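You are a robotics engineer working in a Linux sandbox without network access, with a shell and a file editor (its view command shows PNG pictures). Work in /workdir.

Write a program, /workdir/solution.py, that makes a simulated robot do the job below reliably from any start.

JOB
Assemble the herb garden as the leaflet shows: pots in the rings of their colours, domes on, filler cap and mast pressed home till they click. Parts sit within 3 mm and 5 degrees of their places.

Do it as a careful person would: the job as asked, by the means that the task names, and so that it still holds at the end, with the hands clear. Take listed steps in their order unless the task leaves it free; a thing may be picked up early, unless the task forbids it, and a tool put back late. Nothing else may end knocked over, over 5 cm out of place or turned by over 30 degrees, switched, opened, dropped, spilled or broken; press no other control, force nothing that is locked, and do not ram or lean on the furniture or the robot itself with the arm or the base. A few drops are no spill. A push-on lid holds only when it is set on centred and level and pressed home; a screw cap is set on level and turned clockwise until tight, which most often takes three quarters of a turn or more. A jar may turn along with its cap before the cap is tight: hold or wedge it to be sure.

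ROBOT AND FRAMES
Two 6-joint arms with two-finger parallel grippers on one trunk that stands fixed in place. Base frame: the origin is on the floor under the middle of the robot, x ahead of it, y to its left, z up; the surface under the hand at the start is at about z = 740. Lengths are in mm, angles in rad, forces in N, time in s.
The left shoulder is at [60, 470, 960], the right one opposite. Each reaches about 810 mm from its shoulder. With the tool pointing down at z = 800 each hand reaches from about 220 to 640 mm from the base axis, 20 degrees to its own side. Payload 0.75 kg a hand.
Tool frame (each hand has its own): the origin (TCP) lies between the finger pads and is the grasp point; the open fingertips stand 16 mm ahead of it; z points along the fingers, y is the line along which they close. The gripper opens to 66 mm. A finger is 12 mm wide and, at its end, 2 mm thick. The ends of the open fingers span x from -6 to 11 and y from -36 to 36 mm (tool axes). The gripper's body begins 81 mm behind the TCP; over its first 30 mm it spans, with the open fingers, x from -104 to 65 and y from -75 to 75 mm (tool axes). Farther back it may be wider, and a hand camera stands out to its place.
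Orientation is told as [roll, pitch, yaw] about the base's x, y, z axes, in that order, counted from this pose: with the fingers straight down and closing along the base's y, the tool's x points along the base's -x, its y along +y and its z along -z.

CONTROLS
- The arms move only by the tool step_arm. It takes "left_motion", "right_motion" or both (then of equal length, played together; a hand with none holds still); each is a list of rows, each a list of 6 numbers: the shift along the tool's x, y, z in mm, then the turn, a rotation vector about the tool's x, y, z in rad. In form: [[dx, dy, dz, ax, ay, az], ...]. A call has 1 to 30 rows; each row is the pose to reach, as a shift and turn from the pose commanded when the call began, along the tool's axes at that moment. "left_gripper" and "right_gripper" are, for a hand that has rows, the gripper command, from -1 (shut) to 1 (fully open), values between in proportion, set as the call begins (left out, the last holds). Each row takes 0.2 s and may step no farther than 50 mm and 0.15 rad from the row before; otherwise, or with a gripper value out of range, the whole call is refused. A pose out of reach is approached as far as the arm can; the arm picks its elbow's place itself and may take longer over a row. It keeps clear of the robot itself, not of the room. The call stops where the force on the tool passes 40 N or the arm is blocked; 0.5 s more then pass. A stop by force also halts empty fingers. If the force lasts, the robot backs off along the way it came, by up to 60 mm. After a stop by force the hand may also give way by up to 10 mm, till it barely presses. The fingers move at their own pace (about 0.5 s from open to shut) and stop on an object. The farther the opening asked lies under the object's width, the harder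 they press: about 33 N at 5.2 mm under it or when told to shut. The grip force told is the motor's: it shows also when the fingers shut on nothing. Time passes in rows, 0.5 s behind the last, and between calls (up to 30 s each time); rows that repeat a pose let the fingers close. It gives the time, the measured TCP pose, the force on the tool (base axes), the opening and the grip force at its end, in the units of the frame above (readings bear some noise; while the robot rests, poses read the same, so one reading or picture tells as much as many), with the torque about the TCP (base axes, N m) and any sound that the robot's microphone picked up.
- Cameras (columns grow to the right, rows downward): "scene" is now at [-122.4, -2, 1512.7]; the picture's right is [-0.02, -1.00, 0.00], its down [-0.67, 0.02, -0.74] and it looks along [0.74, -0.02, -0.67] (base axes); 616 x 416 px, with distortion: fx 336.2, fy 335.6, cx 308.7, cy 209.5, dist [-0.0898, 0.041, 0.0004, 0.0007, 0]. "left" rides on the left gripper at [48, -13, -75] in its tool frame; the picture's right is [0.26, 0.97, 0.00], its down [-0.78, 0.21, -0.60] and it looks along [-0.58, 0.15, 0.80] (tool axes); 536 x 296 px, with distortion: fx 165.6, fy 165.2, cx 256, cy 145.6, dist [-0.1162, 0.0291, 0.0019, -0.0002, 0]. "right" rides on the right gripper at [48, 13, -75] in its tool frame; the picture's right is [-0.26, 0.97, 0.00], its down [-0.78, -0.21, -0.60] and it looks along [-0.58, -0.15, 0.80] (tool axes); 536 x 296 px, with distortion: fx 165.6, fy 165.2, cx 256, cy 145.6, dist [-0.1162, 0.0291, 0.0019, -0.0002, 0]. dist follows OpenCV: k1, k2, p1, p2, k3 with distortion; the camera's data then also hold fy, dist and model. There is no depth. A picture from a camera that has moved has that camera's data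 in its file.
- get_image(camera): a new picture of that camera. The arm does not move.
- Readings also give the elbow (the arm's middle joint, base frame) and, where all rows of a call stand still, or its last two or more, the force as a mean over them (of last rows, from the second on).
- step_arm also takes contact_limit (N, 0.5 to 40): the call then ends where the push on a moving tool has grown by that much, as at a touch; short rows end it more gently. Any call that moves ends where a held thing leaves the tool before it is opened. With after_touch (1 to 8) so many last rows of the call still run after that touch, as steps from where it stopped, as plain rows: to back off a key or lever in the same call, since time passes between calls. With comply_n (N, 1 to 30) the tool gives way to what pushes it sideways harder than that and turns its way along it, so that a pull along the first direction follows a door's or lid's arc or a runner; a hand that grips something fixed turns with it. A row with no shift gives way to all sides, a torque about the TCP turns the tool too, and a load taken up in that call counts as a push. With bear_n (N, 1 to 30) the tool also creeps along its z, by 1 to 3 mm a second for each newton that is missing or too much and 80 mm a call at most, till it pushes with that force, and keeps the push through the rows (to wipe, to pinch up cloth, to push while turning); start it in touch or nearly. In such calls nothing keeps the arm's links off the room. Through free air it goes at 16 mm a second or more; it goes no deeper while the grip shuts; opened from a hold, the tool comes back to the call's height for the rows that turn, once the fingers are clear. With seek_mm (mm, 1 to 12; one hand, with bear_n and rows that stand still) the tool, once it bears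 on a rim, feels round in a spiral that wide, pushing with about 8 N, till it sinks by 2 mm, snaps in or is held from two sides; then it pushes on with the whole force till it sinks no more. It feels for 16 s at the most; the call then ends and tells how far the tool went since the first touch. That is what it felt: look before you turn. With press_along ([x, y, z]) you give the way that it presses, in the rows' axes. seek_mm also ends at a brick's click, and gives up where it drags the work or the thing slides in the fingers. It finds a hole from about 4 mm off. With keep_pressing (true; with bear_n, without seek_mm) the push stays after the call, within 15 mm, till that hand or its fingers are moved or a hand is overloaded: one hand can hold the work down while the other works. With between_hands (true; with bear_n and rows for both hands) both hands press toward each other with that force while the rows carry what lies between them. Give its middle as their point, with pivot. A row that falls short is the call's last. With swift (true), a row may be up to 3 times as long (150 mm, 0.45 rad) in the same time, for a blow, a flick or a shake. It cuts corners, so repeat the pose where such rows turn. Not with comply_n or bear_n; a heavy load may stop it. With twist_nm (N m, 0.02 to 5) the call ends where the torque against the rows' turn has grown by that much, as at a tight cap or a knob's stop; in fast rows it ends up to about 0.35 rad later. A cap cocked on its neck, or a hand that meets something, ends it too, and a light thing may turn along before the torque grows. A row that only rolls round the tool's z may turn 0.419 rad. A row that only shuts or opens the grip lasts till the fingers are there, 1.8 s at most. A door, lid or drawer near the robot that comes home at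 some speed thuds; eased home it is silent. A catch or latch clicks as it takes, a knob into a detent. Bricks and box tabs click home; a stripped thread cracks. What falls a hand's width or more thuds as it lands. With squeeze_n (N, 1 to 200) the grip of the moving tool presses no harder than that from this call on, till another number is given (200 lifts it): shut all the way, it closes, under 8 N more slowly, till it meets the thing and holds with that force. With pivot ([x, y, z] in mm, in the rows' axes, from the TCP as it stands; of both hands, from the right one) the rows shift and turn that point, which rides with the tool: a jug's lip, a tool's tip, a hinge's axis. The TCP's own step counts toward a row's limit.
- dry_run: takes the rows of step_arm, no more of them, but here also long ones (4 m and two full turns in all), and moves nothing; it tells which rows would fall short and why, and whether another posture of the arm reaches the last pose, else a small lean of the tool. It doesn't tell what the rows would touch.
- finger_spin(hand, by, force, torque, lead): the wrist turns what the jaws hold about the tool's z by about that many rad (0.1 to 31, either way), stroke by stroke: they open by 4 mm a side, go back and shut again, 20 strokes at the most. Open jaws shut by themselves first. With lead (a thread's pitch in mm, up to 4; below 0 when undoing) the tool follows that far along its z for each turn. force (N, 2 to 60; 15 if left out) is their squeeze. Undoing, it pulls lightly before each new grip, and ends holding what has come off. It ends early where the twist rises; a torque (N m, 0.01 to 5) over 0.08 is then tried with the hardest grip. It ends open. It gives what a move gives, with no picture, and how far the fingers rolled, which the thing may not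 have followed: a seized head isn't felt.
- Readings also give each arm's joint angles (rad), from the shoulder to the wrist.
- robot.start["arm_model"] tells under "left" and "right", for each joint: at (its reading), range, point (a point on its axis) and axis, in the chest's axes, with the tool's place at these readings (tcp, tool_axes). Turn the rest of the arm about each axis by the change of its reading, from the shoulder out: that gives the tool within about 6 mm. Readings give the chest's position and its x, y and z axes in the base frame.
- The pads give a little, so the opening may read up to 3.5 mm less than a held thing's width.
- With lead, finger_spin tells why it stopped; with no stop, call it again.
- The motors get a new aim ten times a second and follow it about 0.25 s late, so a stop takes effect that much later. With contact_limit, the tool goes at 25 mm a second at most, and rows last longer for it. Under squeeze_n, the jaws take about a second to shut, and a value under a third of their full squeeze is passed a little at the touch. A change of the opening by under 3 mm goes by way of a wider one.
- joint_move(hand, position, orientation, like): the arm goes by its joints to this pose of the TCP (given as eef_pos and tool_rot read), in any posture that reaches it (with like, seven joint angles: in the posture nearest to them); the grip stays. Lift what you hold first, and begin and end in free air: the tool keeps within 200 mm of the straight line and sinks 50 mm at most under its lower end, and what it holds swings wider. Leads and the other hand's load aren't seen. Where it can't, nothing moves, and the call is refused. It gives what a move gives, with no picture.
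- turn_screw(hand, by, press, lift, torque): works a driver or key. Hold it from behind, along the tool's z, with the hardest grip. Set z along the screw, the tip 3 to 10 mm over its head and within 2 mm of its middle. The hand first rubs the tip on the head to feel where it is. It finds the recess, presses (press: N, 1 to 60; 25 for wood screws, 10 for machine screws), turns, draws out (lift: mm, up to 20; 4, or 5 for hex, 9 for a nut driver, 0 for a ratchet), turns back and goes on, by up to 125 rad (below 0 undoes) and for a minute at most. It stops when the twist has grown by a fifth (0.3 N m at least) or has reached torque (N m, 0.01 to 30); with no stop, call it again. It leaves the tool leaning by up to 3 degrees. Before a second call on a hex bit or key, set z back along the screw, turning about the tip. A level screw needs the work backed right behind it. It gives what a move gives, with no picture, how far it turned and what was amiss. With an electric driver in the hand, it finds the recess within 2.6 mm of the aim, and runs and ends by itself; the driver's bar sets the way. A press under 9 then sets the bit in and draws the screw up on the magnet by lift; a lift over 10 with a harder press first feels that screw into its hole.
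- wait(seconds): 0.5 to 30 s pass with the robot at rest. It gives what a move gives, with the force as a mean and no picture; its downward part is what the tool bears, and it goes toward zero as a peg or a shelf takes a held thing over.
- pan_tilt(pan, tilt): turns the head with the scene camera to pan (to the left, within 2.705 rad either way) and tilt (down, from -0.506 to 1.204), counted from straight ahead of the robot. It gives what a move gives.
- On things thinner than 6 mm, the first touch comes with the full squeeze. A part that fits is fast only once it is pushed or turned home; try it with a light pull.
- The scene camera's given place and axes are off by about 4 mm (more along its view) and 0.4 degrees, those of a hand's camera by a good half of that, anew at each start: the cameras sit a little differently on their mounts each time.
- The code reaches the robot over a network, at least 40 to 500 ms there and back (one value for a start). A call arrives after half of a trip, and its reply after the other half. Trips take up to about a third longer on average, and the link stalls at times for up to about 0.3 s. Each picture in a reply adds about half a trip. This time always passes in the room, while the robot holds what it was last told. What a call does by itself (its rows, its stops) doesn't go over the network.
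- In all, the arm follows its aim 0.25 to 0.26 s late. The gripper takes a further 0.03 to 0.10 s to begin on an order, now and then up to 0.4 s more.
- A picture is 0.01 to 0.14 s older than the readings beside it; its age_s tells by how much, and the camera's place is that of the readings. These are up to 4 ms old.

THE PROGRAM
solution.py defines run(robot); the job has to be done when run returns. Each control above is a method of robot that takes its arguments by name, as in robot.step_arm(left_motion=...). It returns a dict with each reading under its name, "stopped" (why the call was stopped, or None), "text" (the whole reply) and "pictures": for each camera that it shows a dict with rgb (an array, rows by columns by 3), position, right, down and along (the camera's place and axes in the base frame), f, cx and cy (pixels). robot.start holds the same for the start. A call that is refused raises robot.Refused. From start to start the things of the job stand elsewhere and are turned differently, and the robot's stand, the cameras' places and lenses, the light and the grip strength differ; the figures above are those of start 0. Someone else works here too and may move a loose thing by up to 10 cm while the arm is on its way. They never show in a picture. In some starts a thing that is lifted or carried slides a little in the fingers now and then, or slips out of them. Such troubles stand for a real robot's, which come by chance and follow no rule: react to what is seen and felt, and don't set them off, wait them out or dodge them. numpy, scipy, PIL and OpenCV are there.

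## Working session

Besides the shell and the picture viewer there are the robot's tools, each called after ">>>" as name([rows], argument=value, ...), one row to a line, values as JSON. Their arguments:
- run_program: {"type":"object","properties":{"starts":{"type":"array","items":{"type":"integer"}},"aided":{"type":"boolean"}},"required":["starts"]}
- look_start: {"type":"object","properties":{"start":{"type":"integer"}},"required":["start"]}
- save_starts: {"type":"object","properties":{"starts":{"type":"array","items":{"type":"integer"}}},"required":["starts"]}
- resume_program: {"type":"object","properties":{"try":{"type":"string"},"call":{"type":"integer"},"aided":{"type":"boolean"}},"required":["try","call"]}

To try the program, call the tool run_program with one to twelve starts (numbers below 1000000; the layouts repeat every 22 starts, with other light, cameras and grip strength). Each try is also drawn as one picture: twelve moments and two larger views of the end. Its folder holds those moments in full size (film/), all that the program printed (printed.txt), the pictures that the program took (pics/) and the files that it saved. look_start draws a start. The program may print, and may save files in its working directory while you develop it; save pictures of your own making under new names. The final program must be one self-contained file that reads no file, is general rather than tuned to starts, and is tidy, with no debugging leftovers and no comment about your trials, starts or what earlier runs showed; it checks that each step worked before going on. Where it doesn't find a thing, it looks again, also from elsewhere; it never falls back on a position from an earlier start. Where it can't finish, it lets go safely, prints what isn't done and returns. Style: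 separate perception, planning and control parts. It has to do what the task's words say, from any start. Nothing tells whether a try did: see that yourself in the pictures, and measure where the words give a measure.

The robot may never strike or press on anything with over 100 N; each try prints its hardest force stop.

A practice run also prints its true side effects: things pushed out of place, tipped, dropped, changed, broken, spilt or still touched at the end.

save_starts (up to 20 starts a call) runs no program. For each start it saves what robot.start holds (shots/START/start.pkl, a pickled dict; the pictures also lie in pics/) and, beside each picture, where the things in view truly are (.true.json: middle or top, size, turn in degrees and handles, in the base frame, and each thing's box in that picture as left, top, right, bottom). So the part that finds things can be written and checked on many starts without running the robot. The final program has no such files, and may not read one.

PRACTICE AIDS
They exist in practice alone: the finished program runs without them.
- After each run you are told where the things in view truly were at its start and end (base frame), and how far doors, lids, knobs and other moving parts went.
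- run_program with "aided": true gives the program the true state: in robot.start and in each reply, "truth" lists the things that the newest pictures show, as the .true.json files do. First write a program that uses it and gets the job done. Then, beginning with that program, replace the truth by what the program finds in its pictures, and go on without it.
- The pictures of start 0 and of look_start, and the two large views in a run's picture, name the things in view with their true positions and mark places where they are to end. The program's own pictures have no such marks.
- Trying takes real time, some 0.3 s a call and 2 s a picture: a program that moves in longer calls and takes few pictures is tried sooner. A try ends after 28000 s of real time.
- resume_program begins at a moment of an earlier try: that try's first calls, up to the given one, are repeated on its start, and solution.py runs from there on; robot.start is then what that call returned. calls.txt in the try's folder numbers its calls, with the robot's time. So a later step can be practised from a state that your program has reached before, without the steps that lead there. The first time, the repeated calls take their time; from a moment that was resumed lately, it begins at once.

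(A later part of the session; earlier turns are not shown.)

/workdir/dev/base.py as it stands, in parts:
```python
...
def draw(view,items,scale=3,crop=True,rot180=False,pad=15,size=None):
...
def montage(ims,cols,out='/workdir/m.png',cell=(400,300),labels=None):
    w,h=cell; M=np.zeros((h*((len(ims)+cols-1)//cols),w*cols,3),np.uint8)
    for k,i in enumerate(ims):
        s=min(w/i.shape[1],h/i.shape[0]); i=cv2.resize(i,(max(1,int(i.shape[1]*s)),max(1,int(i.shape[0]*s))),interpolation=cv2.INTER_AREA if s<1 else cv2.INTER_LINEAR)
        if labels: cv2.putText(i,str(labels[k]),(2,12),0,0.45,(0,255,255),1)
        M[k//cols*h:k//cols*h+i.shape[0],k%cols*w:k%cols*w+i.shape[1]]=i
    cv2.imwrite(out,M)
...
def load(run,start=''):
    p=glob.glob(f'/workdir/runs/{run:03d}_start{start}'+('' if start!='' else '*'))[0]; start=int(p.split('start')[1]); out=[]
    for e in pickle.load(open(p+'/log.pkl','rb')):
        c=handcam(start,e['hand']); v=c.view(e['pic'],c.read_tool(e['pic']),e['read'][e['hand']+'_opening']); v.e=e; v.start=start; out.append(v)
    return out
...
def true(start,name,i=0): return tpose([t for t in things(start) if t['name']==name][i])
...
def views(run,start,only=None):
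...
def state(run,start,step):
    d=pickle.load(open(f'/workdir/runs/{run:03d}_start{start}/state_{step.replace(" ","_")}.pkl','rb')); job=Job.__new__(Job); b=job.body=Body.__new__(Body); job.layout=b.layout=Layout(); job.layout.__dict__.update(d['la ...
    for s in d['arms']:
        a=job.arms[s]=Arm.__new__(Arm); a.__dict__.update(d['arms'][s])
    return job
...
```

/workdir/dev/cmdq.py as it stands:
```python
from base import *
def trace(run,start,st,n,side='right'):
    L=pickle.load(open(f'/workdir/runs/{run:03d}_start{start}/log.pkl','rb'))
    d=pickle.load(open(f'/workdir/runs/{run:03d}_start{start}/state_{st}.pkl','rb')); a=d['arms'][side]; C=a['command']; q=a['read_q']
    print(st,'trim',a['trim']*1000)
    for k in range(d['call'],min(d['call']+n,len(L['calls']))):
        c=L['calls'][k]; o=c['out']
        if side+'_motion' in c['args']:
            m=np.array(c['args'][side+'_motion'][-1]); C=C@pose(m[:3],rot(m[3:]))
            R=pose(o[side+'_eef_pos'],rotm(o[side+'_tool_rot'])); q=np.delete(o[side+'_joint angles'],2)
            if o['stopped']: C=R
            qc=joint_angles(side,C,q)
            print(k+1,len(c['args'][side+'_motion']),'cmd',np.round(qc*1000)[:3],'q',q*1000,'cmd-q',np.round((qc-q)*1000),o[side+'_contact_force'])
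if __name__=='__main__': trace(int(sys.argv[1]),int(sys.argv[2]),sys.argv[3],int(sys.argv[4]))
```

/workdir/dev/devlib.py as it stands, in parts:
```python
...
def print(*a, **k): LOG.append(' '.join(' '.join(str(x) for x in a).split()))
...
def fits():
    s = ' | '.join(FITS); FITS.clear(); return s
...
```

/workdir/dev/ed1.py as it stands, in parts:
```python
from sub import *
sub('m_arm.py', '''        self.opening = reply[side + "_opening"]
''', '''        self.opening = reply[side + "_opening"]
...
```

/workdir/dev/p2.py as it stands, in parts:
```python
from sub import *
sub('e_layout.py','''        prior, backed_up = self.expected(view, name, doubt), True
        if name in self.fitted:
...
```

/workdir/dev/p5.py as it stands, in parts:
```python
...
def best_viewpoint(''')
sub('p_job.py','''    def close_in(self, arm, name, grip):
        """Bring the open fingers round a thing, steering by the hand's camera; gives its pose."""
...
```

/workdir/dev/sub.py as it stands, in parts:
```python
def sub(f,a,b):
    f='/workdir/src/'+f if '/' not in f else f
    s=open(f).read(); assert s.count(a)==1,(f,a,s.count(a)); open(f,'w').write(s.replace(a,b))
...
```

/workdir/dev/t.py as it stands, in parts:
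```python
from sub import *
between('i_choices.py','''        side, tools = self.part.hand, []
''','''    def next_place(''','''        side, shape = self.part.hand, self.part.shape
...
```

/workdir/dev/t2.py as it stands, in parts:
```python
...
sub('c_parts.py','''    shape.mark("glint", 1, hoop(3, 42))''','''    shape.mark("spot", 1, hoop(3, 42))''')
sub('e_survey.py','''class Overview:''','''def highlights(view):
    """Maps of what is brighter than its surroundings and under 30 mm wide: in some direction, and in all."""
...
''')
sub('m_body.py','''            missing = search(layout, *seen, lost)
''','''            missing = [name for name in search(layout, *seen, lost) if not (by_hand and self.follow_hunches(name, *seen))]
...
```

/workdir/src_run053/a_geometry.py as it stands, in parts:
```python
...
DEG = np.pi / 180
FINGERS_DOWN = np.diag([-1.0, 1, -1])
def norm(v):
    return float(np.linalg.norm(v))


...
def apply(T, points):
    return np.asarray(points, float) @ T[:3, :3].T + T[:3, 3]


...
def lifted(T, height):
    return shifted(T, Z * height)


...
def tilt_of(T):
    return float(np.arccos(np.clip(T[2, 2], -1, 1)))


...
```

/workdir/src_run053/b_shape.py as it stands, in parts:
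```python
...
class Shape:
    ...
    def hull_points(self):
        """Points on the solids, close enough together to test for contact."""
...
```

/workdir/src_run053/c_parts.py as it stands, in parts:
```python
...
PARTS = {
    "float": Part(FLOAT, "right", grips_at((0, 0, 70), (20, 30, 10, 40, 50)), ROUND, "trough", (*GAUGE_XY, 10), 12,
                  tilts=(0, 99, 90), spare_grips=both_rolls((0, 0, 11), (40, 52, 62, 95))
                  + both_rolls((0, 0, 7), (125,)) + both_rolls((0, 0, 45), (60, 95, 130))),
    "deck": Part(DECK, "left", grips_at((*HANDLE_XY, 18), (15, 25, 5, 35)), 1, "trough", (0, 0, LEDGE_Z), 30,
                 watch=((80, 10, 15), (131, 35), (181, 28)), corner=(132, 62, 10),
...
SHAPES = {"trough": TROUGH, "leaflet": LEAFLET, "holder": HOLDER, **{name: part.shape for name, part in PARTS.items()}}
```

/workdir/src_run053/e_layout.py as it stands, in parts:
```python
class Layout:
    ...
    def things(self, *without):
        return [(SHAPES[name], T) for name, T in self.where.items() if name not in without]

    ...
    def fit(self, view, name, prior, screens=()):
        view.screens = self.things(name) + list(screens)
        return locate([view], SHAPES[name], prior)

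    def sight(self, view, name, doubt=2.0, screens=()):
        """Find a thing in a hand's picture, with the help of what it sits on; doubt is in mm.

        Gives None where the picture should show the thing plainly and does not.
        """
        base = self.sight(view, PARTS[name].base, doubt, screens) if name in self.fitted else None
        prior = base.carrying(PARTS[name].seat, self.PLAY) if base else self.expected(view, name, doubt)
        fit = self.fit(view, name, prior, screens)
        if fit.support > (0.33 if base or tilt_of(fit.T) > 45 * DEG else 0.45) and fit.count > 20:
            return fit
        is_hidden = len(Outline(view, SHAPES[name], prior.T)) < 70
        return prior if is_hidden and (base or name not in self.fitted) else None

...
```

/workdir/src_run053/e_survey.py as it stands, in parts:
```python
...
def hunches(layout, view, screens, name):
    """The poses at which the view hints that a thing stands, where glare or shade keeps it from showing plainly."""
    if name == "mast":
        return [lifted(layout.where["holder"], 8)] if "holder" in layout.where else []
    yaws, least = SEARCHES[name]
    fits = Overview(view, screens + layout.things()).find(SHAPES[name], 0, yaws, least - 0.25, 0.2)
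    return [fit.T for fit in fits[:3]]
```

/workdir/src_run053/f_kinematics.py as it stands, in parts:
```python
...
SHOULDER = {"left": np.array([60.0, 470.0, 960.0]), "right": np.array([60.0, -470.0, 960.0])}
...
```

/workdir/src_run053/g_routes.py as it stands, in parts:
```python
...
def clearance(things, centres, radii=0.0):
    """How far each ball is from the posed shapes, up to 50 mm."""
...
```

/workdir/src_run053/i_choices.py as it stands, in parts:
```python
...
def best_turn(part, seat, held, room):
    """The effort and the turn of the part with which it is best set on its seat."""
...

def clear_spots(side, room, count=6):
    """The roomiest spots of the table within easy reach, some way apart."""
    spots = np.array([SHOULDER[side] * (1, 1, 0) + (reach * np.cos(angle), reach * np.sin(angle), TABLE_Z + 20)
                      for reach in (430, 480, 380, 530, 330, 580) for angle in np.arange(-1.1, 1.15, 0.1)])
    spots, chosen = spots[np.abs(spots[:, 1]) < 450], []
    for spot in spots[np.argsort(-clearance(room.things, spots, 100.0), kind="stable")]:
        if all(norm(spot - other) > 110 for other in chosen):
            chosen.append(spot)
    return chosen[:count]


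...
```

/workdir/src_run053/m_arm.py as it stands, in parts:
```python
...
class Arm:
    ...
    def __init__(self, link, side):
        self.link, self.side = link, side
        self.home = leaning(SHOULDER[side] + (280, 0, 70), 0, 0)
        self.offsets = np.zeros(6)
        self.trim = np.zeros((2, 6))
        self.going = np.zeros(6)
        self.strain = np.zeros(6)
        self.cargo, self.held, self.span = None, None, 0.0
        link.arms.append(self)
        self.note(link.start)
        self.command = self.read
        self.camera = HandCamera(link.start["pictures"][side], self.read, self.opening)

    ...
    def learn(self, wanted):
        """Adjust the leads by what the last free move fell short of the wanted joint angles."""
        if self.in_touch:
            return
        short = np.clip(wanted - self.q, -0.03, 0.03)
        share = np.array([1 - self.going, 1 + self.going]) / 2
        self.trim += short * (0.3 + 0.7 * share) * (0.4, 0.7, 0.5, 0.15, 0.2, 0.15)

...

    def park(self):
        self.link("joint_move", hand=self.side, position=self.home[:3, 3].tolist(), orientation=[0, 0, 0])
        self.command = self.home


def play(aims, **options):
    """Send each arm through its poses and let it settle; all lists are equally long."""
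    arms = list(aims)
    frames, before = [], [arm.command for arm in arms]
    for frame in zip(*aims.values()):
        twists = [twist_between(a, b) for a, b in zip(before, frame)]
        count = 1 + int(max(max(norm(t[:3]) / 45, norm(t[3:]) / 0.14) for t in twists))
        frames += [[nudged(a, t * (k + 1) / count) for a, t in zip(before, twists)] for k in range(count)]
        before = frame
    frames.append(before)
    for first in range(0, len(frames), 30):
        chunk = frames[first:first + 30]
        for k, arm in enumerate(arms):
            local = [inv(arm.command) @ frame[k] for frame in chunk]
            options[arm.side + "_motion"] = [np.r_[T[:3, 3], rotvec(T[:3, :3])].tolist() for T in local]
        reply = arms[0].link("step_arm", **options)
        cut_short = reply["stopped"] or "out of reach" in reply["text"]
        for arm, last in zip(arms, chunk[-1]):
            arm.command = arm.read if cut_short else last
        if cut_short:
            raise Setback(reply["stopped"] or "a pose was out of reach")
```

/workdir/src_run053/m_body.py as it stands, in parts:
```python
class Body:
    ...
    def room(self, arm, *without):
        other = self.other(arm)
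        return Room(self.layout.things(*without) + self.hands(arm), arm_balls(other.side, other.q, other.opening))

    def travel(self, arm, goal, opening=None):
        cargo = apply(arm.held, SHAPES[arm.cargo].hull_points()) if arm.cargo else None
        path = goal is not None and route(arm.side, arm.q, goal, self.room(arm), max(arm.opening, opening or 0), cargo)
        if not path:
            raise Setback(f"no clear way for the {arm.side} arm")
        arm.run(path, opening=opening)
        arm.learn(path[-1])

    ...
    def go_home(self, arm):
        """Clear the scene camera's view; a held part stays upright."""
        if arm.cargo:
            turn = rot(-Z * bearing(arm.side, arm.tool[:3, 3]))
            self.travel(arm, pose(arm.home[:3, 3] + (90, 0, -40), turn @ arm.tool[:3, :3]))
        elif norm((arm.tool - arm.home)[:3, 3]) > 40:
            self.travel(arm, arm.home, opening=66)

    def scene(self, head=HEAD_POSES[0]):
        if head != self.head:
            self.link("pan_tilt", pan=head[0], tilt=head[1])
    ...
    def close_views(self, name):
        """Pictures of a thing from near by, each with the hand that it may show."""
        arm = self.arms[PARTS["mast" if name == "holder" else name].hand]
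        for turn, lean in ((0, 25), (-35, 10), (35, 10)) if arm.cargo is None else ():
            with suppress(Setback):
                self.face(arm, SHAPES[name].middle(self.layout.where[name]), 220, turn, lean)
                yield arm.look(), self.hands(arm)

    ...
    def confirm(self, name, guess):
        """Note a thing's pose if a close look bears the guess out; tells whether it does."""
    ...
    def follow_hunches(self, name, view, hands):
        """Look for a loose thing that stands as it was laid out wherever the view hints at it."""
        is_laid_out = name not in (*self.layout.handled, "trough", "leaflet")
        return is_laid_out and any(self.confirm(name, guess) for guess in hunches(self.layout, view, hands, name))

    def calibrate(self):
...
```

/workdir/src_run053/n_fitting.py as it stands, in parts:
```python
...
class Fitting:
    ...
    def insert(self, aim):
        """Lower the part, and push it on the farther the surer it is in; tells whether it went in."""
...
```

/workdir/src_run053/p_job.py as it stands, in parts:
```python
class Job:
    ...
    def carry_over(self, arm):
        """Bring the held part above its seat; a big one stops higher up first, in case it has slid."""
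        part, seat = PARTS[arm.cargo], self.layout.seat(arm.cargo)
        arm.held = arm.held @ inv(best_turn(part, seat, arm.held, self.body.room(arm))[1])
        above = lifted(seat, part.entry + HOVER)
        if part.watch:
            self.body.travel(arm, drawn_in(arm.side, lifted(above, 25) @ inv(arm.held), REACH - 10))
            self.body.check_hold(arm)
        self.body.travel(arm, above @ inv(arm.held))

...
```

```bash
cd /workdir/dev; cat ../src/n_fitting.py; grep -n "commanded pose is now" ../runs/0{37_start380,37_start382,38_start387,38_start388,38_start393,40_start407,40_start409,40_start410}/log.txt | grep -v attempt | cut -c1-150; python cmdq.py 40 407 lamp 30 left | head -14;  python cmdq.py 40 409 lamp 30 left | head -14
```

```text
PUSHES = (12, 12, 15, 15, 20, 25)


class Fitting:
    """Sets a held part on its seat, steering by the camera of this hand or of the other one."""

    UNSURE = slack_of(2.5, 2.0, 1.5, 1.5)
    DRIFT = slack_of(0.3, 0.6, 0.25, 0.25)

    def __init__(self, body, arm):
        self.body, self.layout, self.arm = body, body.layout, arm
        self.name, self.part = arm.cargo, PARTS[arm.cargo]
        self.eye = body.other(arm) if self.part.watch else arm
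        self.posts = itertools.cycle(self.part.watch[1:] if self.part.watch else ())
        self.seat, self.held, self.slack = self.layout.seat(self.name), arm.held, self.UNSURE
        self.lip = self.part.corner[2] if self.part.corner else self.part.entry
        self.poise = max(4.0, self.lip / 5) if self.part.clicks else 1.0 if self.part.loose else 0.0

    def offset(self):
        """The part's pose, counted from its seat."""
        return inv(self.seat) @ self.arm.tool @ self.held

    def height(self):
        return self.offset()[2, 3]

    def depth(self):
        return self.lip - self.height()

    def is_in(self):
        """Whether the part is too low to be resting on the rim of its seat."""
        return self.depth() > 4

    def stray(self, aim=(0, 0)):
        return norm(self.offset()[:2, 3] - aim)

    def tool_for(self, offset):
        return self.seat @ offset @ inv(self.held)

    def measure(self, touched=False):
        arm, part, watched = self.arm, self.part, self.eye is not self.arm
        if watched and touched:
            self.follow_slip()
        view, loose = self.eye.look(), slip_slack(arm.tool, self.held)
        hand = [(hand_shape(arm.opening), arm.tool)] if watched else []
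        base = self.layout.sight(view, part.base, 3.0, hand + [(part.shape, arm.tool @ self.held)])
        if base is None:
            raise Setback(f"the {part.base} is not where it was")
        offset = self.offset()
        anchor = Fit(arm.tool @ self.held)
        if watched:
            anchor = base.carrying(part.seat @ offset, view.sight_slack(anchor.T[:3, 3]))
        slack = Fit(anchor.T, self.slack).loosened(0.4 * loose if touched else self.DRIFT).slack
        found = self.layout.track(view, self.name, anchor, slack, loose, hand)
        if found is None:
            raise Setback(f"the {self.name} is not seen in the hand")
        fit, anchored = found
        self.slack, self.held = fit.slack, inv(arm.tool) @ fit.T
        self.seat = anchored @ inv(offset) if watched else base.T @ part.seat
        if not watched or tilt_of(inv(arm.held) @ self.held) > 6 * DEG:
            arm.held = self.held

    def measure_anew(self):
        """Measure from the watching hand's next viewpoint."""
        seat, (heading, lean) = self.layout.seat(self.name), next(self.posts)
        target = apply(seat, self.part.watch[0])
        self.body.face(self.eye, target, 200, heading + (yaw_of(seat) - bearing(self.eye.side, target)) / DEG, lean)
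        self.measure()

    def follow_slip(self):
        """Let the holding hand's own camera tell whether the part has slid."""
        slip = self.body.check_hold(self.arm)
        if norm(apply(slip, PINCH) - PINCH) + 50 * norm(rotvec(slip[:3, :3])) > 4:
            self.held, self.slack = slip @ self.held, self.UNSURE

    def take_bearings(self):
        if self.part.watch:
            self.measure_anew()
            self.measure_anew()
            self.follow_slip()
        else:
            self.measure()

    def line_up(self, aim):
        """Come down in steps until the part hangs straight over the aim (x and y from its seat)."""
        hover = self.part.entry + self.part.clear
        for step in range(10):
            goal = self.tool_for(pose((*aim, hover if step else hover + 6)))
            self.arm.steer(*([] if self.part.loose else [lifted(goal, 5)]), goal, step=8)
            self.measure()
            if self.is_in():
                return
            allowed = (1.4 if self.part.loose else 0.8) + 0.1 * step
            if self.height() < hover + 4 and self.stray(aim) < allowed:
                if self.part.watch and not self.part.corner:
                    self.measure_anew()
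                if self.stray(aim) < allowed + 0.2:
                    return
        if self.stray(aim) > 3:
            raise Setback(f"the {self.name} does not line up with its seat")

    def tucking(self, aim, x, y):
        """The tool's poses that dip that corner into the hole, push it against the walls, and level the part there."""
        rise = min(10.0, abs(y) / 5)
        depth, inset, push = 2 + 0.6 * rise, 1.7 + 0.18 * rise, 1.7 + 0.13 * rise

        def tipped(height, outward, share):
            corner = np.r_[(x, y) + outward * np.sign((x, y)) + share * aim, self.lip + height]
            tilt = rot(share * rise / 2 * np.array([-1 / y, 1 / x, 0]))
            return self.tool_for(pose(corner, tilt) @ pose((-x, -y, 0)))

        dipped = tipped(-depth, -inset, 1)
        return [tipped(3, -inset, 1), dipped, dipped, tipped(-depth, push, 1),
                tipped(-min(depth + 3, self.lip - 1), push, 0), tipped(self.poise - self.lip, 0, 0)]

    def lower(self, aim):
        """Lower the part into its seat; if it has corners, by the first of them that the arm can dip."""
        part, arm = self.part, self.arm
        for signs in itertools.product((1, -1), repeat=2) if part.corner else ():
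            way = self.tucking(aim, *np.multiply(part.corner[:2], signs))
            if arm.can_reach(way):
                return arm.glide(*way, step=2.5)
        arm.glide(self.tool_for(pose((*aim, self.lip - 11) if part.watch else Z * self.poise)), step=4)

    def insert(self, aim):
        """Lower the part, and push it on the farther the surer it is in; tells whether it went in."""
        self.lower(aim)
        for extra in (0, 0, 0, 0) if self.part.clicks else (0, 3, 6, 9):
            self.measure(touched=True)
            if self.height() < max(self.poise + 3.5, self.part.clicks * self.lip / 2):
                return True
            if not self.is_in():
                return False
            target = max(self.poise - extra, self.height() - 2.5 * self.depth())
            self.arm.glide(self.tool_for(pose(Z * target)), step=5)
        return self.depth() > self.lip / 3

    def centre(self):
        """Even out the play that a loose part has in its seat."""
        for step in range(12 if self.part.loose else 0):
            if self.stray() < 0.75 + 0.06 * step and self.height() < self.poise + 2:
                break
            self.arm.steer(self.tool_for(pose(Z * self.poise)), step=8)
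            self.measure()

    def press_home(self):
        """Press until the catch clicks; between pushes, lift the part a little and set it straight.

        A tight part gets one push only, for the hand can wedge it; let go, it settles and can be pressed from the top.
        """
        for newtons in PUSHES:
            self.arm.press(max(self.height(), 0), newtons)
            if self.arm.link.catch == "shut" or not self.part.loose:
                return
            self.measure(touched=True)
            self.arm.glide(self.tool_for(pose(Z * (max(self.height(), 0) + 3))), step=2)
            self.measure(touched=True)
            self.centre()
        raise Setback(f"the {self.name} does not click")

    def seat_part(self):
        """Where the part does not go in, aim against the last miss, and later also a little to each side."""
        self.take_bearings()
        miss = np.zeros(2)
        for probe in ((0, 0), (0, 0), (0, 0), (1.2, 0), (0, 1.2), (-1.2, 0), (0, -1.2)):
            aim = probe - np.clip(0.3 * miss, -1, 1)
            self.line_up(aim)
            if self.insert(aim):
                self.centre()
                return self.press_home() if self.part.clicks else None
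            miss = self.offset()[:2, 3] - aim
            self.arm.glide(lifted(self.arm.tool, max(self.part.entry + self.part.clear + 3 - self.height(), 4)), step=5)
            self.slack = Fit(self.seat, self.slack).loosened(0.5 * self.UNSURE).slack
        raise Setback(f"the {self.name} does not go in")
../runs/037_start380/log.txt:72:[218 step_arm] ['stopped in row 6 (right hand): the held thing left the tool; the commanded pose is now the measured o
../runs/037_start382/log.txt:19:[91 step_arm] ['stopped in row 9 (left hand): the held thing left the tool; the commanded pose is now the measured one
../runs/038_start387/log.txt:175:[447 step_arm] ['stopped in row 6 (right hand): the held thing left the tool; the commanded pose is now the measured 
../runs/038_start388/log.txt:215:[548 step_arm] ['stopped in row 6 (left hand): the held thing left the tool; the commanded pose is now the measured o
../runs/038_start393/log.txt:276:[692 step_arm] ['stopped in row 6 (right hand): the held thing left the tool; the commanded pose is now the measured 
../runs/040_start407/log.txt:87:[260 step_arm] ['stopped in row 6 (right hand): the held thing left the tool; the commanded pose is now the measured o
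../runs/040_start409/log.txt:155:[376 step_arm] ['stopped in row 22 (right hand): the held thing left the tool; the commanded pose is now the measured
../runs/040_start410/log.txt:307:[787 step_arm] ['stopped in row 6 (left hand): the held thing left the tool; the commanded pose is now the measured o
lamp trim [[ 0.39 16.75 -3.91 -0.83  0.33  2.51]
 [-3.7  12.55  1.65  7.33  1.43  5.15]]Traceback (most recent call last):
  File "/workdir/dev/cmdq.py", line 14, in <module>
    if __name__=='__main__': trace(int(sys.argv[1]),int(sys.argv[2]),sys.argv[3],int(sys.argv[4]))
                             ~~~~~^^^^^^^^^^^^^^^^^^^^^^^^^^^^^^^^^^^^^^^^^^^^^^^^^^^^^^^^^^^^^^^^
  File "/workdir/dev/cmdq.py", line 4, in trace
    d=pickle.load(open(f'/workdir/runs/{run:03d}_start{start}/state_{st}.pkl','rb')); a=d['arms'][side]; C=a['command']; q=a['read_q']
                  ~~~~^^^^^^^^^^^^^^^^^^^^^^^^^^^^^^^^^^^^^^^^^^^^^^^^^^^^^^^^^^^^^
FileNotFoundError: [Errno 2] No such file or directory: '/workdir/runs/040_start407/state_lamp.pkl'
```

```bash
cd /workdir/dev; cat > trims.py <<'E'
import sys,glob,pickle,numpy as np
np.set_printoptions(precision=0,suppress=True,linewidth=200)
for r in sys.argv[1:]:
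    S=sorted((pickle.load(open(f,'rb'))|{'n':f.split('state_')[1][:-4]} for f in glob.glob(f'/workdir/runs/{r}/state_*.pkl')),key=lambda d:d['call'])
    print(r,[l.split()[0] for l in open(f'/workdir/runs/{r}/log.txt') if l.startswith('[') and 'commanded pose' in l])
    for d in S[1:]: print('  %-14s%4d'%(d['n'],d['call']),'L',d['arms']['left']['trim'].mean(0)*1000,'R',d['arms']['right']['trim'].mean(0)*1000)
E
python trims.py 037_start382 040_start409 031_start329; cat e_slip.py
```

```text
037_start382 ['[91']
  float           27 L [ 0.  2. -2.  1.  1.  0.] R [-1. -3.  5. -0.  0. -0.]
  drawing         54 L [ 0.  2. -2.  1.  1.  0.] R [-2.  1. -0. -0. -1.  0.]
  deck            80 L [0. 0. 0. 1. 0. 1.] R [-0.  0. -1. -1.  0.  1.]
  deck1           96 L [ 4.  9.  1. -1.  0.  3.] R [-0.  0. -1. -1.  0.  1.]
  cap            130 L [ 4. 25. -5. -2.  2.  5.] R [-1.  2. -2.  1.  3. -1.]
  pressing_cap   177 L [ 4. 25. -5. -2.  2.  5.] R [-3.  3. -2. 10.  8. -7.]
  green_pot      192 L [ 4. 25. -5. -2.  2.  5.] R [-3. -1.  1. 11.  7. -9.]
  yellow_pot     231 L [ 4. 25. -5. -2.  2.  5.] R [-3.  5.  2.  9.  4. -5.]
  purple_pot     266 L [ 4. 25. -5. -2.  2.  5.] R [-3.  3. -0.  9.  5. -5.]
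  green_dome     306 L [ 4. 25. -5. -2.  2.  5.] R [-2.  6. -4. 10.  9. -7.]
  yellow_dome    350 L [ 4. 25. -5. -2.  2.  5.] R [-2.  3. -1. 11.  8. -4.]
  purple_dome    385 L [ 4. 25. -5. -2.  2.  5.] R [-2.  4. -2.  9.  8. -6.]
  mast           426 L [ 4. 25. -5. -2.  2.  5.] R [-2.  6. -4. 11.  7. -7.]
  pressing_mast  482 L [ 2. 24. -6.  4.  2. -1.] R [-2.  3. -3.  7.  7. -2.]
  lamp           494 L [ 2. 24. -6.  4.  2. -1.] R [ -2.   9. -11.   7.   9.  -4.]
  pressing_lamp  541 L [ 3. 18. -2.  1.  1.  1.] R [ -2.  11. -14.   7.  11.  -4.]
040_start409 ['[376']
  float           27 L [ 0.  2. -1.  0.  2. -0.] R [-0.  0. -0.  1.  0.  0.]
  float1          47 L [ 0.  2. -1.  0.  2. -0.] R [-0.  3. -1. -0.  1.  1.]
  float2          96 L [ 0.  2. -1.  0.  2. -0.] R [-1.  2. -1. -0.  1.  1.]
  drawing        112 L [ 0.  2. -1.  0.  2. -0.] R [-1.  1. -3. -2.  1.  4.]
  deck           140 L [-0.  3. -0. -0.  1.  0.] R [ 0.  2. -2. -1.  2.  2.]
  cap            171 L [ 1.  1. -3. -1.  1.  1.] R [-0.  3. -3.  0.  3.  1.]
  cap1           191 L [ 1.  1. -3. -1.  1.  1.] R [-1.  2. -3.  0.  4.  0.]
  cap2           279 L [ 1.  1. -3. -1.  1.  1.] R [ 0.  2. -1. -2.  1.  4.]
  cap3           343 L [ 1.  1. -3. -1.  1.  1.] R [-0.  3.  2.  1. -0.  1.]
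  cap4           381 L [ 1.  1. -3. -1.  1.  1.] R [ 4.  8.  3. -0.  0.  3.]
  pressing_cap   441 L [ 1.  1. -3. -1.  1.  1.] R [ 2. 13.  2. -0. -0.  8.]
  green_pot      453 L [ 1.  1. -3. -1.  1.  1.] R [ 2. 15. -1.  4. -0.  6.]
  yellow_pot     485 L [ 1.  1. -3. -1.  1.  1.] R [ 1. 17. -6.  7.  4.  3.]
  purple_pot     511 L [ 1.  1. -3. -1.  1.  1.] R [ 0. 17. -0.  5.  3.  4.]
  green_dome     539 L [ 1.  1. -3. -1.  1.  1.] R [ 1. 16. -0.  5.  2.  3.]
  yellow_dome    578 L [ 1.  1. -3. -1.  1.  1.] R [ 0. 20. -4.  5.  5.  3.]
  yellow_dome1   600 L [ 1.  1. -3. -1.  1.  1.] R [ 3. 17.  0. -1.  4.  9.]
  purple_dome    636 L [ 1.  1. -3. -1.  1.  1.] R [ 0. 18. -2. -1.  4.  9.]
  mast           670 L [ 1.  1. -3. -1.  1.  1.] R [-1. 15. -2.  6. -2.  2.]
  pressing_mast  709 L [-1.  6. -3. -1. -0.  1.] R [-2. 16. -2.  4.  1.  3.]
  lamp           719 L [-1.  6. -3. -1. -0.  1.] R [-2. 15. -1.  3.  1.  4.]
  lamp1          744 L [-1.  7. -4. -2.  0.  0.] R [-2. 15. -1.  3.  1.  4.]
  pressing_lamp  785 L [-1.  5. -6. -5. -1.  1.] R [-1. 13.  1.  3.  0.  4.]
031_start329 ['[157']
  float           27 L [ 0.  1. -1. -1.  1.  1.] R [-1.  2.  2. -0.  1. -1.]
  drawing         57 L [ 0.  1. -1. -1.  1.  1.] R [-1. -1. -1. -1.  1. -0.]
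  deck            81 L [-2. -2. -1. -0.  1.  0.] R [ 1.  2. -3. -1.  0.  1.]
  deck1           91 L [-0.  2.  2. -0.  1.  0.] R [ 1.  2. -3. -1.  0.  1.]
  cap            122 L [ 2.  4. -8. -1.  3.  1.] R [-1.  0. -0. -1.  0.  0.]
  green_pot      148 L [ 2.  4. -8. -1.  3.  1.] R [ 1.  0.  3. -1. -0.  1.]
  green_pot1     162 L [ 2.  4. -8. -1.  3.  1.] R [ 0.  6.  3. -0. -1.  1.]
  green_pot2     165 L [ 2.  4. -8. -1.  3.  1.] R [ 0.  6.  3. -0. -1.  1.]
  green_pot3     168 L [ 2.  4. -8. -1.  3.  1.] R [ 0.  6.  3. -0. -1.  1.]
  green_pot4     171 L [ 2.  4. -8. -1.  3.  1.] R [ 0.  6.  3. -0. -1.  1.]
  green_pot5     174 L [ 2.  4. -8. -1.  3.  1.] R [ 0.  6.  3. -0. -1.  1.]
_carry = Job.carry_over
DROPPED = set(); RNG = [None]
CHANCE = {'float': .5, 'deck': .2, 'cap': .6, 'green pot': .3, 'yellow pot': .3, 'purple pot': .3, 'green dome': .4, 'yellow dome': .4, 'purple dome': .4, 'mast': .7, 'lamp': .7}
def carry_over(self, arm):
    name = arm.cargo
    if RNG[0] is None:
        RNG[0] = np.random.default_rng(int(self.link.start['left_eef_pos'][0] * 10) + int(self.link.start['pictures']['scene']['rgb'].sum())); FORCE[0] = RNG[0].uniform() < 0.35
    if name not in DROPPED:
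        DROPPED.add(name); u, f, r = RNG[0].uniform(), RNG[0].uniform(0.05, 0.45), RNG[0].normal(size=3)
        if u < CHANCE[name]:
            part, seat = PARTS[name], self.layout.seat(name)
            held = arm.held @ inv(best_turn(part, seat, arm.held, self.body.room(arm))[1])
            goal = drawn_in(arm.side, lifted(seat, part.entry + HOVER + 25) @ inv(held), REACH - 10)
            path = route(arm.side, arm.q, goal, self.body.room(arm), arm.opening, apply(arm.held, part.shape.hull_points()))
            if path:
                n = max(1, int(len(path) * f)); arm.run(path[:n])
                try: arm.glide(nudged(arm.tool, np.r_[0, 0, 0, r * 0.15]))
                except Setback: pass
                arm.grip(66); arm.grip(0); self.body.scene()
                print('DROPPED', name, 'from', arm.tool[:3, 3], _truth(self, name))
                raise Setback('drop')
    return _carry(self, arm)
Job.carry_over = carry_over
def recover(self, regrip):
    print('SETBACK', fits(), '' if sys.exc_info()[0] is Setback else traceback.format_exc()[-600:]); _recover(self, regrip)
Job.recover = recover
def assemble(self):
    for arm in self.arms.values(): arm.park()
    bad = []
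    for title, step in self.steps():
        if 'dome' in title and title.replace('dome', 'pot') in bad: continue
        name = title.replace('pressing ', '')
        if name in bad or name in PARTS and PARTS[name].base in bad: continue
        if not self.attempt(title, step):
            bad.append(title)
            if title == 'calibration': break
    print('failed:', bad)
Job.assemble = assemble
FORCE = [False]; FORCED = set()
_ng = Regrasp.next_grip
def next_grip(self, lies):
    force = FORCE[0] and id(self.part) not in FORCED; FORCED.add(id(self.part))
    if force: SKEWS.reverse()
    r = _ng(self, lies)
    if force: SKEWS.reverse()
    if r: print('REGRIP', 'forced' * force, 'skew', rotvec((inv(r[1]) @ r[0])[:3, :3]) / DEG, 'at', apply(r[1], PINCH), 'lean in part %.0f' % (np.arccos(-r[1][2, 2]) / DEG))
    return r
Regrasp.next_grip = next_grip
```

```bash
cd /workdir/dev; python - <<'E'
from sub import sub
sub('m_arm.py','''        self.command = self.read
        self.camera''','''        self.command, self.adrift = self.read, True
        self.camera''')
sub('m_arm.py','''        if self.in_touch:
            return
        short''','''        if self.in_touch or self.adrift:
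            return
        short''')
sub('m_arm.py','''    def park(self):
        self.link("joint_move", hand=self.side, position=self.home[:3, 3].tolist(), orientation=[0, 0, 0])
        self.command = self.home
''','''    def anchor(self, goal):
        """Command a pose outright. Rows count from the last command, which is known only roughly after a stop."""
        self.adrift = False
        turn = Rotation.from_matrix(goal[:3, :3] @ FINGERS_DOWN.T).as_euler("xyz")
        self.link("joint_move", hand=self.side, position=goal[:3, 3].tolist(), orientation=turn.tolist(),
                  like=np.insert(self.read_q, 2, 0).tolist())
        self.command = goal
''')
sub('m_arm.py','''        if cut_short:
            raise''','''        if cut_short:
            for arm in arms[0].link.arms:
                arm.adrift = True
            raise''')
sub('m_body.py','''            self.travel(arm, arm.home, opening=66)
''','''            self.travel(arm, arm.home, opening=66)
        if arm.adrift:
            arm.anchor(arm.command)
''')
sub('p_job.py','''            arm.park()
''','''            arm.anchor(arm.home)
''')
sub('p_job.py','''        arm.held = arm.held @ inv(best_turn(part, seat, arm.held, self.body.room(arm))[1])
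''','''        for spare in (0, 3, 8):  # a part that is gripped low is let go just above its seat
            cost, turn = best_turn(part, lifted(seat, spare), arm.held, self.body.room(arm))
            if cost < np.inf:
                break
        arm.held = arm.held @ inv(turn)
''')
E
sed -i 's/arm.park()/arm.anchor(arm.home)/' e_slip.py e_sun.py; grep -n "FINGERS_DOWN =" ../src/*; for s in 1070 1036 518 1090 1035; do echo "=== $s"; grep -n -E "search|attempt|SETBACK|^cal|== .*dome" ../runs/053_start$s/log.txt | cut -c1-170 | sed 's/^\([0-9]*:cal\).*/\1/' | head -42; done
```

```text
../src/a_geometry.py:26:FINGERS_DOWN = np.diag([-1.0, 1, -1])
=== 1070
2:v0 search all missing ['holder', 'mast', 'yellow dome', 'purple dome']
3:v1 search ['holder', 'yellow dome', 'purple dome', 'mast'] missing ['holder', 'mast', 'yellow dome', 'purple dome']
4:v2 search ['holder', 'yellow dome', 'purple dome', 'mast'] missing ['holder', 'mast', 'yellow dome', 'purple dome']
5:cal
7:v14 search ['holder', 'yellow dome', 'purple dome', 'mast'] missing ['holder', 'mast', 'yellow dome', 'purple dome']
8:v29 search ['purple dome'] missing ['purple dome']
9:v33 search ['purple dome'] missing []
81:== green dome: call 274, t=403
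92:== yellow dome: call 303, t=447
93:yellow dome, attempt 1: no way to hold the yellow dome
94:SETBACK
95:== yellow dome1: call 306, t=453
96:v135 search ['trough', 'holder', 'yellow dome'] missing ['yellow dome']
97:v139 search ['yellow dome'] missing ['yellow dome']
98:v143 search ['yellow dome'] missing ['yellow dome']
109:== purple dome: call 352, t=527
=== 1036
2:v0 search all missing ['holder', 'mast', 'purple dome']
3:v1 search ['holder', 'purple dome', 'mast'] missing ['holder', 'mast', 'purple dome']
4:v2 search ['holder', 'purple dome', 'mast'] missing []
5:cal
96:== green dome: call 275, t=510
116:== yellow dome: call 321, t=590
133:== purple dome: call 360, t=668
134:purple dome, attempt 1: the purple dome is not where it was
135:SETBACK green dome 0.12/9
136:== purple dome1: call 368, t=684
137:v162 search ['trough', 'holder', 'purple dome'] missing ['purple dome']
=== 518
2:v0 search all missing ['green dome', 'yellow dome', 'purple dome']
3:v1 search ['green dome', 'yellow dome', 'purple dome'] missing ['yellow dome', 'purple dome']
4:v2 search ['yellow dome', 'purple dome'] missing ['yellow dome', 'purple dome']
5:cal
7:v14 search ['yellow dome', 'purple dome'] missing ['yellow dome', 'purple dome']
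86:== green dome: call 246, t=375
104:== yellow dome: call 288, t=432
115:== purple dome: call 315, t=476
116:purple dome, attempt 1: the purple dome is not where it was
117:SETBACK green dome 0.60/64 | green dome 0.41/50
118:== purple dome1: call 325, t=491
119:v142 search ['trough', 'holder', 'purple dome'] missing ['purple dome']
=== 1090
2:v0 search all missing ['green dome', 'yellow dome', 'purple dome']
3:v1 search ['green dome', 'yellow dome', 'purple dome'] missing ['green dome', 'yellow dome', 'purple dome']
4:v2 search ['green dome', 'yellow dome', 'purple dome'] missing ['green dome', 'yellow dome', 'purple dome']
5:cal
7:v14 search ['green dome', 'yellow dome', 'purple dome'] missing ['green dome', 'yellow dome', 'purple dome']
86:== green dome: call 248, t=369
103:== yellow dome: call 287, t=432
118:== purple dome: call 328, t=488
=== 1035
2:v0 search all missing ['green dome', 'yellow dome', 'purple dome']
3:v1 search ['green dome', 'yellow dome', 'purple dome'] missing ['green dome', 'yellow dome', 'purple dome']
4:v2 search ['green dome', 'yellow dome', 'purple dome'] missing ['green dome', 'yellow dome', 'purple dome']
5:cal
7:v14 search ['green dome', 'yellow dome', 'purple dome'] missing ['green dome', 'yellow dome', 'purple dome']
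76:== green dome: call 234, t=361
85:== yellow dome: call 259, t=402
97:== purple dome: call 290, t=446
```

```bash
cd /workdir/dev; cat > t1.py <<'E'
from base import *
for s,sts in ((1070,('float','drawing','yellow dome','purple dome')),(1036,('float','drawing','purple dome','mast')),(518,('drawing','purple dome'))):
    for st in sts:
        j=state(53,s,st); print(s,st,{n:np.round(T[:2,3]).astype(int).tolist() for n,T in j.layout.where.items() if 'dome' in n or n in('holder',)})
ims=[];lab=[]
for s,idx in ((1070,list(range(15,34))),(1036,[2]),(518,[140,141])):
    V=views(53,s,only=idx)
    for k in idx:
        v=V[k]; f=[f for f in v.e.get('fits',[])]
        print(s,k,v.hand,[(n[-6:],np.round(T[:2,3]).astype(int).tolist(),round(sp,2),c) for n,T,sp,c,_ in f if len(f)<3 or sp>0.5])
        if f:
            b=max(f,key=lambda f:f[2]); ims.append(draw(v,[(SHAPES[b[0]],b[1])],crop=True,rot180=v.hand!='scene',pad=25,scale=5)); lab.append((s,k))
montage(ims,6,cell=(250,230),labels=lab)
E
python t1.py
```

```text
1070 float {'green dome': [489, -446]}
1070 drawing {'green dome': [489, -446], 'holder': [621, -259], 'yellow dome': [703, 242], 'purple dome': [633, -341]}
1070 yellow dome {'holder': [621, -259], 'yellow dome': [703, 242], 'purple dome': [633, -341], 'green dome': [403, 69]}
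1070 purple dome {'purple dome': [633, -341], 'green dome': [403, 67], 'holder': [627, -260], 'yellow dome': [383, 4]}
1036 float {'green dome': [621, -482], 'yellow dome': [639, -349], 'holder': [635, -251], 'purple dome': [540, -442]}
1036 drawing {'green dome': [621, -482], 'yellow dome': [639, -349], 'holder': [635, -251], 'purple dome': [540, -442]}
1036 purple dome {'holder': [635, -251], 'purple dome': [540, -442], 'green dome': [392, 75], 'yellow dome': [377, 10]}
1036 mast {'green dome': [392, 76], 'yellow dome': [378, 12], 'holder': [633, -250], 'purple dome': [364, -53]}
518 drawing {'holder': [618, -267], 'green dome': [605, -447], 'yellow dome': [613, -357], 'purple dome': [541, -481]}
518 purple dome {'holder': [618, -267], 'purple dome': [541, -481], 'green dome': [409, 58], 'yellow dome': [382, -2]}
1070 15 right [('holder', [560, -266], 0.46, 27)]
1070 16 right [('holder', [560, -266], 0.38, 24)]
1070 17 right [('holder', [553, -265], 0.24, 19)]
1070 18 right [('holder', [624, -265], 0.26, 22)]
1070 19 right [('holder', [621, -259], 0.9, 71)]
1070 20 right [('mast', [621, -259], 0.85, 178), ('n dome', [710, 240], 0.52, 44), ('n dome', [735, 204], 0.54, 51), ('n dome', [645, 340], 0.5, 58)]
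1070 21 right [('n dome', [653, 308], 0.31, 51)]
1070 22 right [('n dome', [720, 203], 0.36, 28)]
1070 23 right [('n dome', [703, 242], 0.57, 59), ('n dome', [717, 232], 0.68, 40), ('n dome', [735, 204], 0.54, 51), ('n dome', [645, 340], 0.5, 58)]
1070 24 right [('n dome', [713, 217], 0.58, 31)]
1070 25 right [('n dome', [717, 232], 0.0, 0)]
1070 26 right [('n dome', [715, 216], 0.46, 39)]
1070 27 right [('n dome', [651, 308], 0.39, 51)]
1070 28 right [('n dome', [732, 198], 0.22, 29)]
1070 29 scene [('n dome', [656, 321], 0.51, 46), ('n dome', [656, 321], 0.51, 46), ('n dome', [721, 222], 0.55, 48), ('n dome', [671, 296], 0.5, 47)]
1070 30 right [('n dome', [718, 214], 0.24, 24)]
1070 31 right [('n dome', [648, 316], 0.36, 46)]
1070 32 right [('n dome', [661, 291], 0.35, 50)]
1070 33 right [('n dome', [633, -341], 0.73, 87), ('n dome', [589, -345], 0.18, 14)]
1036 2 scene [('holder', [637, -253], 0.9, 65), ('holder', [638, -254], 0.89, 65), ('holder', [638, -254], 0.93, 69), ('mast', [639, -254], 0.9, 179), ('n dome', [396, -225], 0.55, 56), ('n dome', [543, -446], 0.75, 100), ('n dome', [623, 310], 0.55, 42)]
518 140 right [('n dome', [541, -480], 0.6, 64)]
518 141 right [('n dome', [543, -480], 0.41, 50)]
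```

View /workdir/m.png

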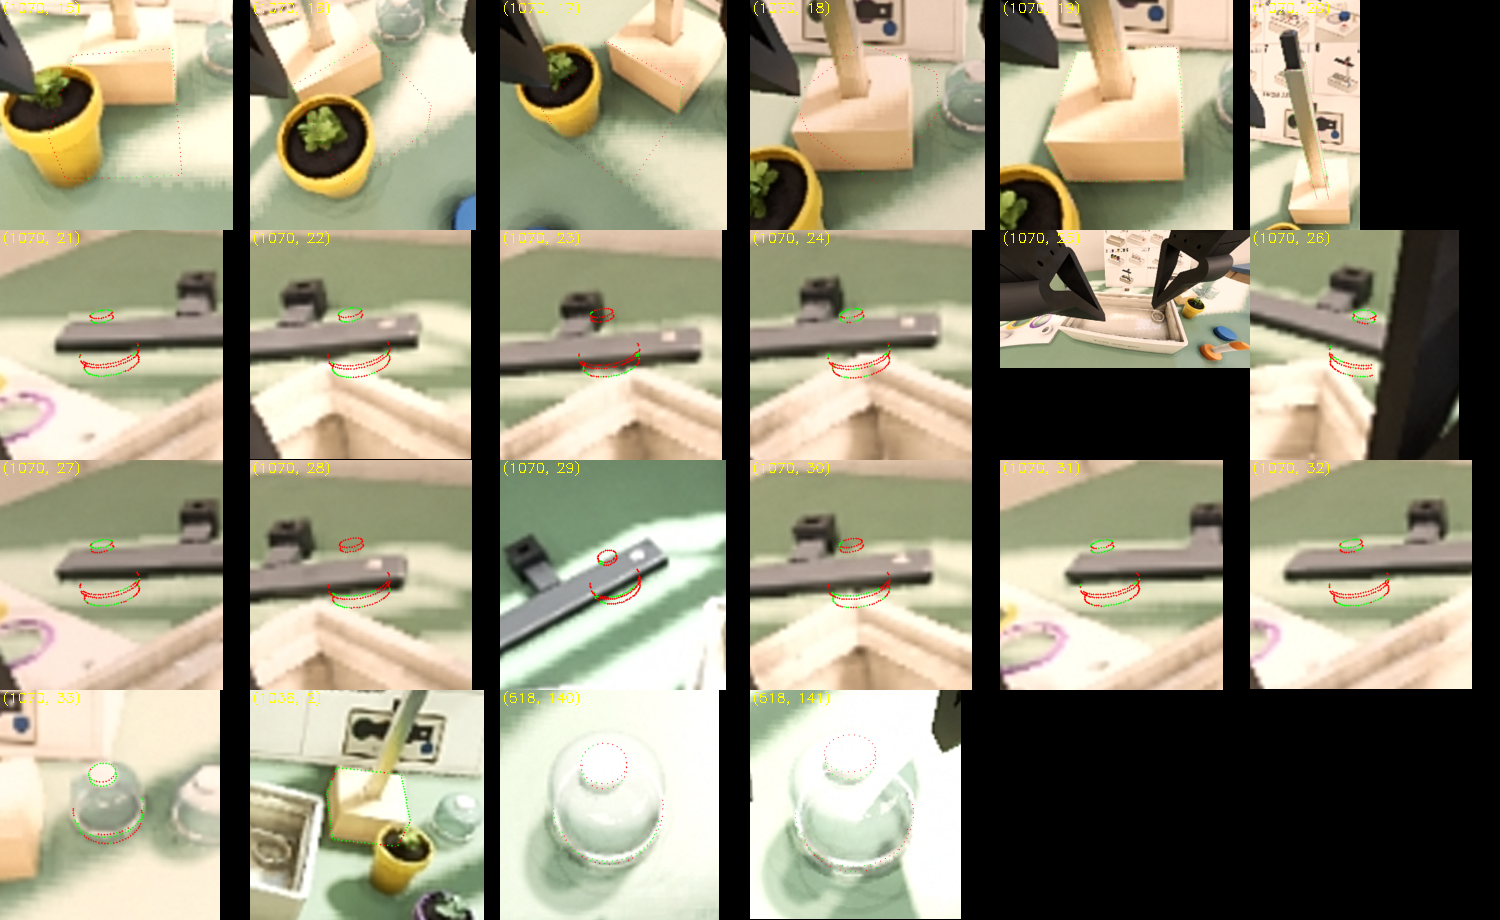

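```bash
cd /workdir/dev; python - <<'E'
from sub import sub
sub('e_layout.py','''        if fit.support > (0.33 if base or tilt_of(fit.T) > 45 * DEG else 0.45) and fit.count > 20:
''','''        if fit.support > (0.33 if base or doubt < 2 or tilt_of(fit.T) > 45 * DEG else 0.45) and fit.count > 20:
''')
sub('m_body.py','''        arm = self.arms[PARTS["mast" if name == "holder" else name].hand]
''','''        arm = self.arms[hand_for(name)]
''')
sub('m_body.py','''        is_laid_out = name not in (*self.layout.handled, "trough", "leaflet")
        return is_laid_out and any(self.confirm(name, guess) for guess in hunches(self.layout, view, hands, name))
''','''        if name in (*self.layout.handled, "trough", "leaflet"):
            return False
        guesses = [T for T in hunches(self.layout, view, hands, name) if is_worth_a_look(name, T, self.layout)]
        return any(self.confirm(name, guess) for guess in guesses[:3])
''')
sub('e_survey.py','''    return [fit.T for fit in fits[:3]]''','''    return [fit.T for fit in fits]''')
sub('i_choices.py','''def clear_spots(''','''def hand_for(name):
    return PARTS["mast" if name == "holder" else name].hand


def is_worth_a_look(name, T, layout):
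    """Whether a thing could stand like that beside the others, and its hand's camera could get near."""
    is_free = clearance(layout.things("holder", "mast"), apply(T, SHAPES[name].hull_points())).min() > 0
    return is_free and norm((T[:3, 3] - SHOULDER[hand_for(name)])[:2]) < 800


def clear_spots(''')
E
grep -n "sight(" ../src/*.py | grep -v "def "; python - <<'E'
import glob,json,numpy as np
m={}
for f in glob.glob('/workdir/shots/*/pics/000_scene.true.json'):
    for t in json.load(open(f))['things']:
        c=np.array(t['centre'][:2]); s=np.array([60,470 if t['name'] in('pot deck','grow lamp') else -470]); m[t['name']]=max(m.get(t['name'],0),np.linalg.norm(c-s))
print({k:round(v) for k,v in m.items()})
E
./res.sh
```

```text
../src/e_layout.py:47:        base = self.sight(view, PARTS[name].base, doubt, screens) if name in self.fitted else None
../src/m_body.py:108:            fit = self.layout.sight(view, name, 8, hands)
../src/n_fitting.py:47:        base = self.layout.sight(view, part.base, 3.0, hand + [(part.shape, arm.tool @ self.held)])
../src/p_job.py:20:            fit = self.layout.sight(arm.look(), name, doubt)
../src/p_job.py:37:        fit = self.layout.sight(arm.look(), "holder", 15)
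../src/p_job.py:118:        base = self.layout.sight(view, part.base, 3.0, hand)
../src/p_job.py:204:        fit = self.layout.sight(self.arms["right"].look(), "trough", 5)
{'herb trough': 702, 'float gauge': 520, 'pot deck': 497, 'basil pot': 407, 'seedling dome': 677, 'thyme pot': 592, 'sage pot': 456, 'grow lamp': 724, 'filler cap': 565, 'lamp mast': 678, 'mast holder': 678, 'leaflet': 839}
2536 solution.py
```

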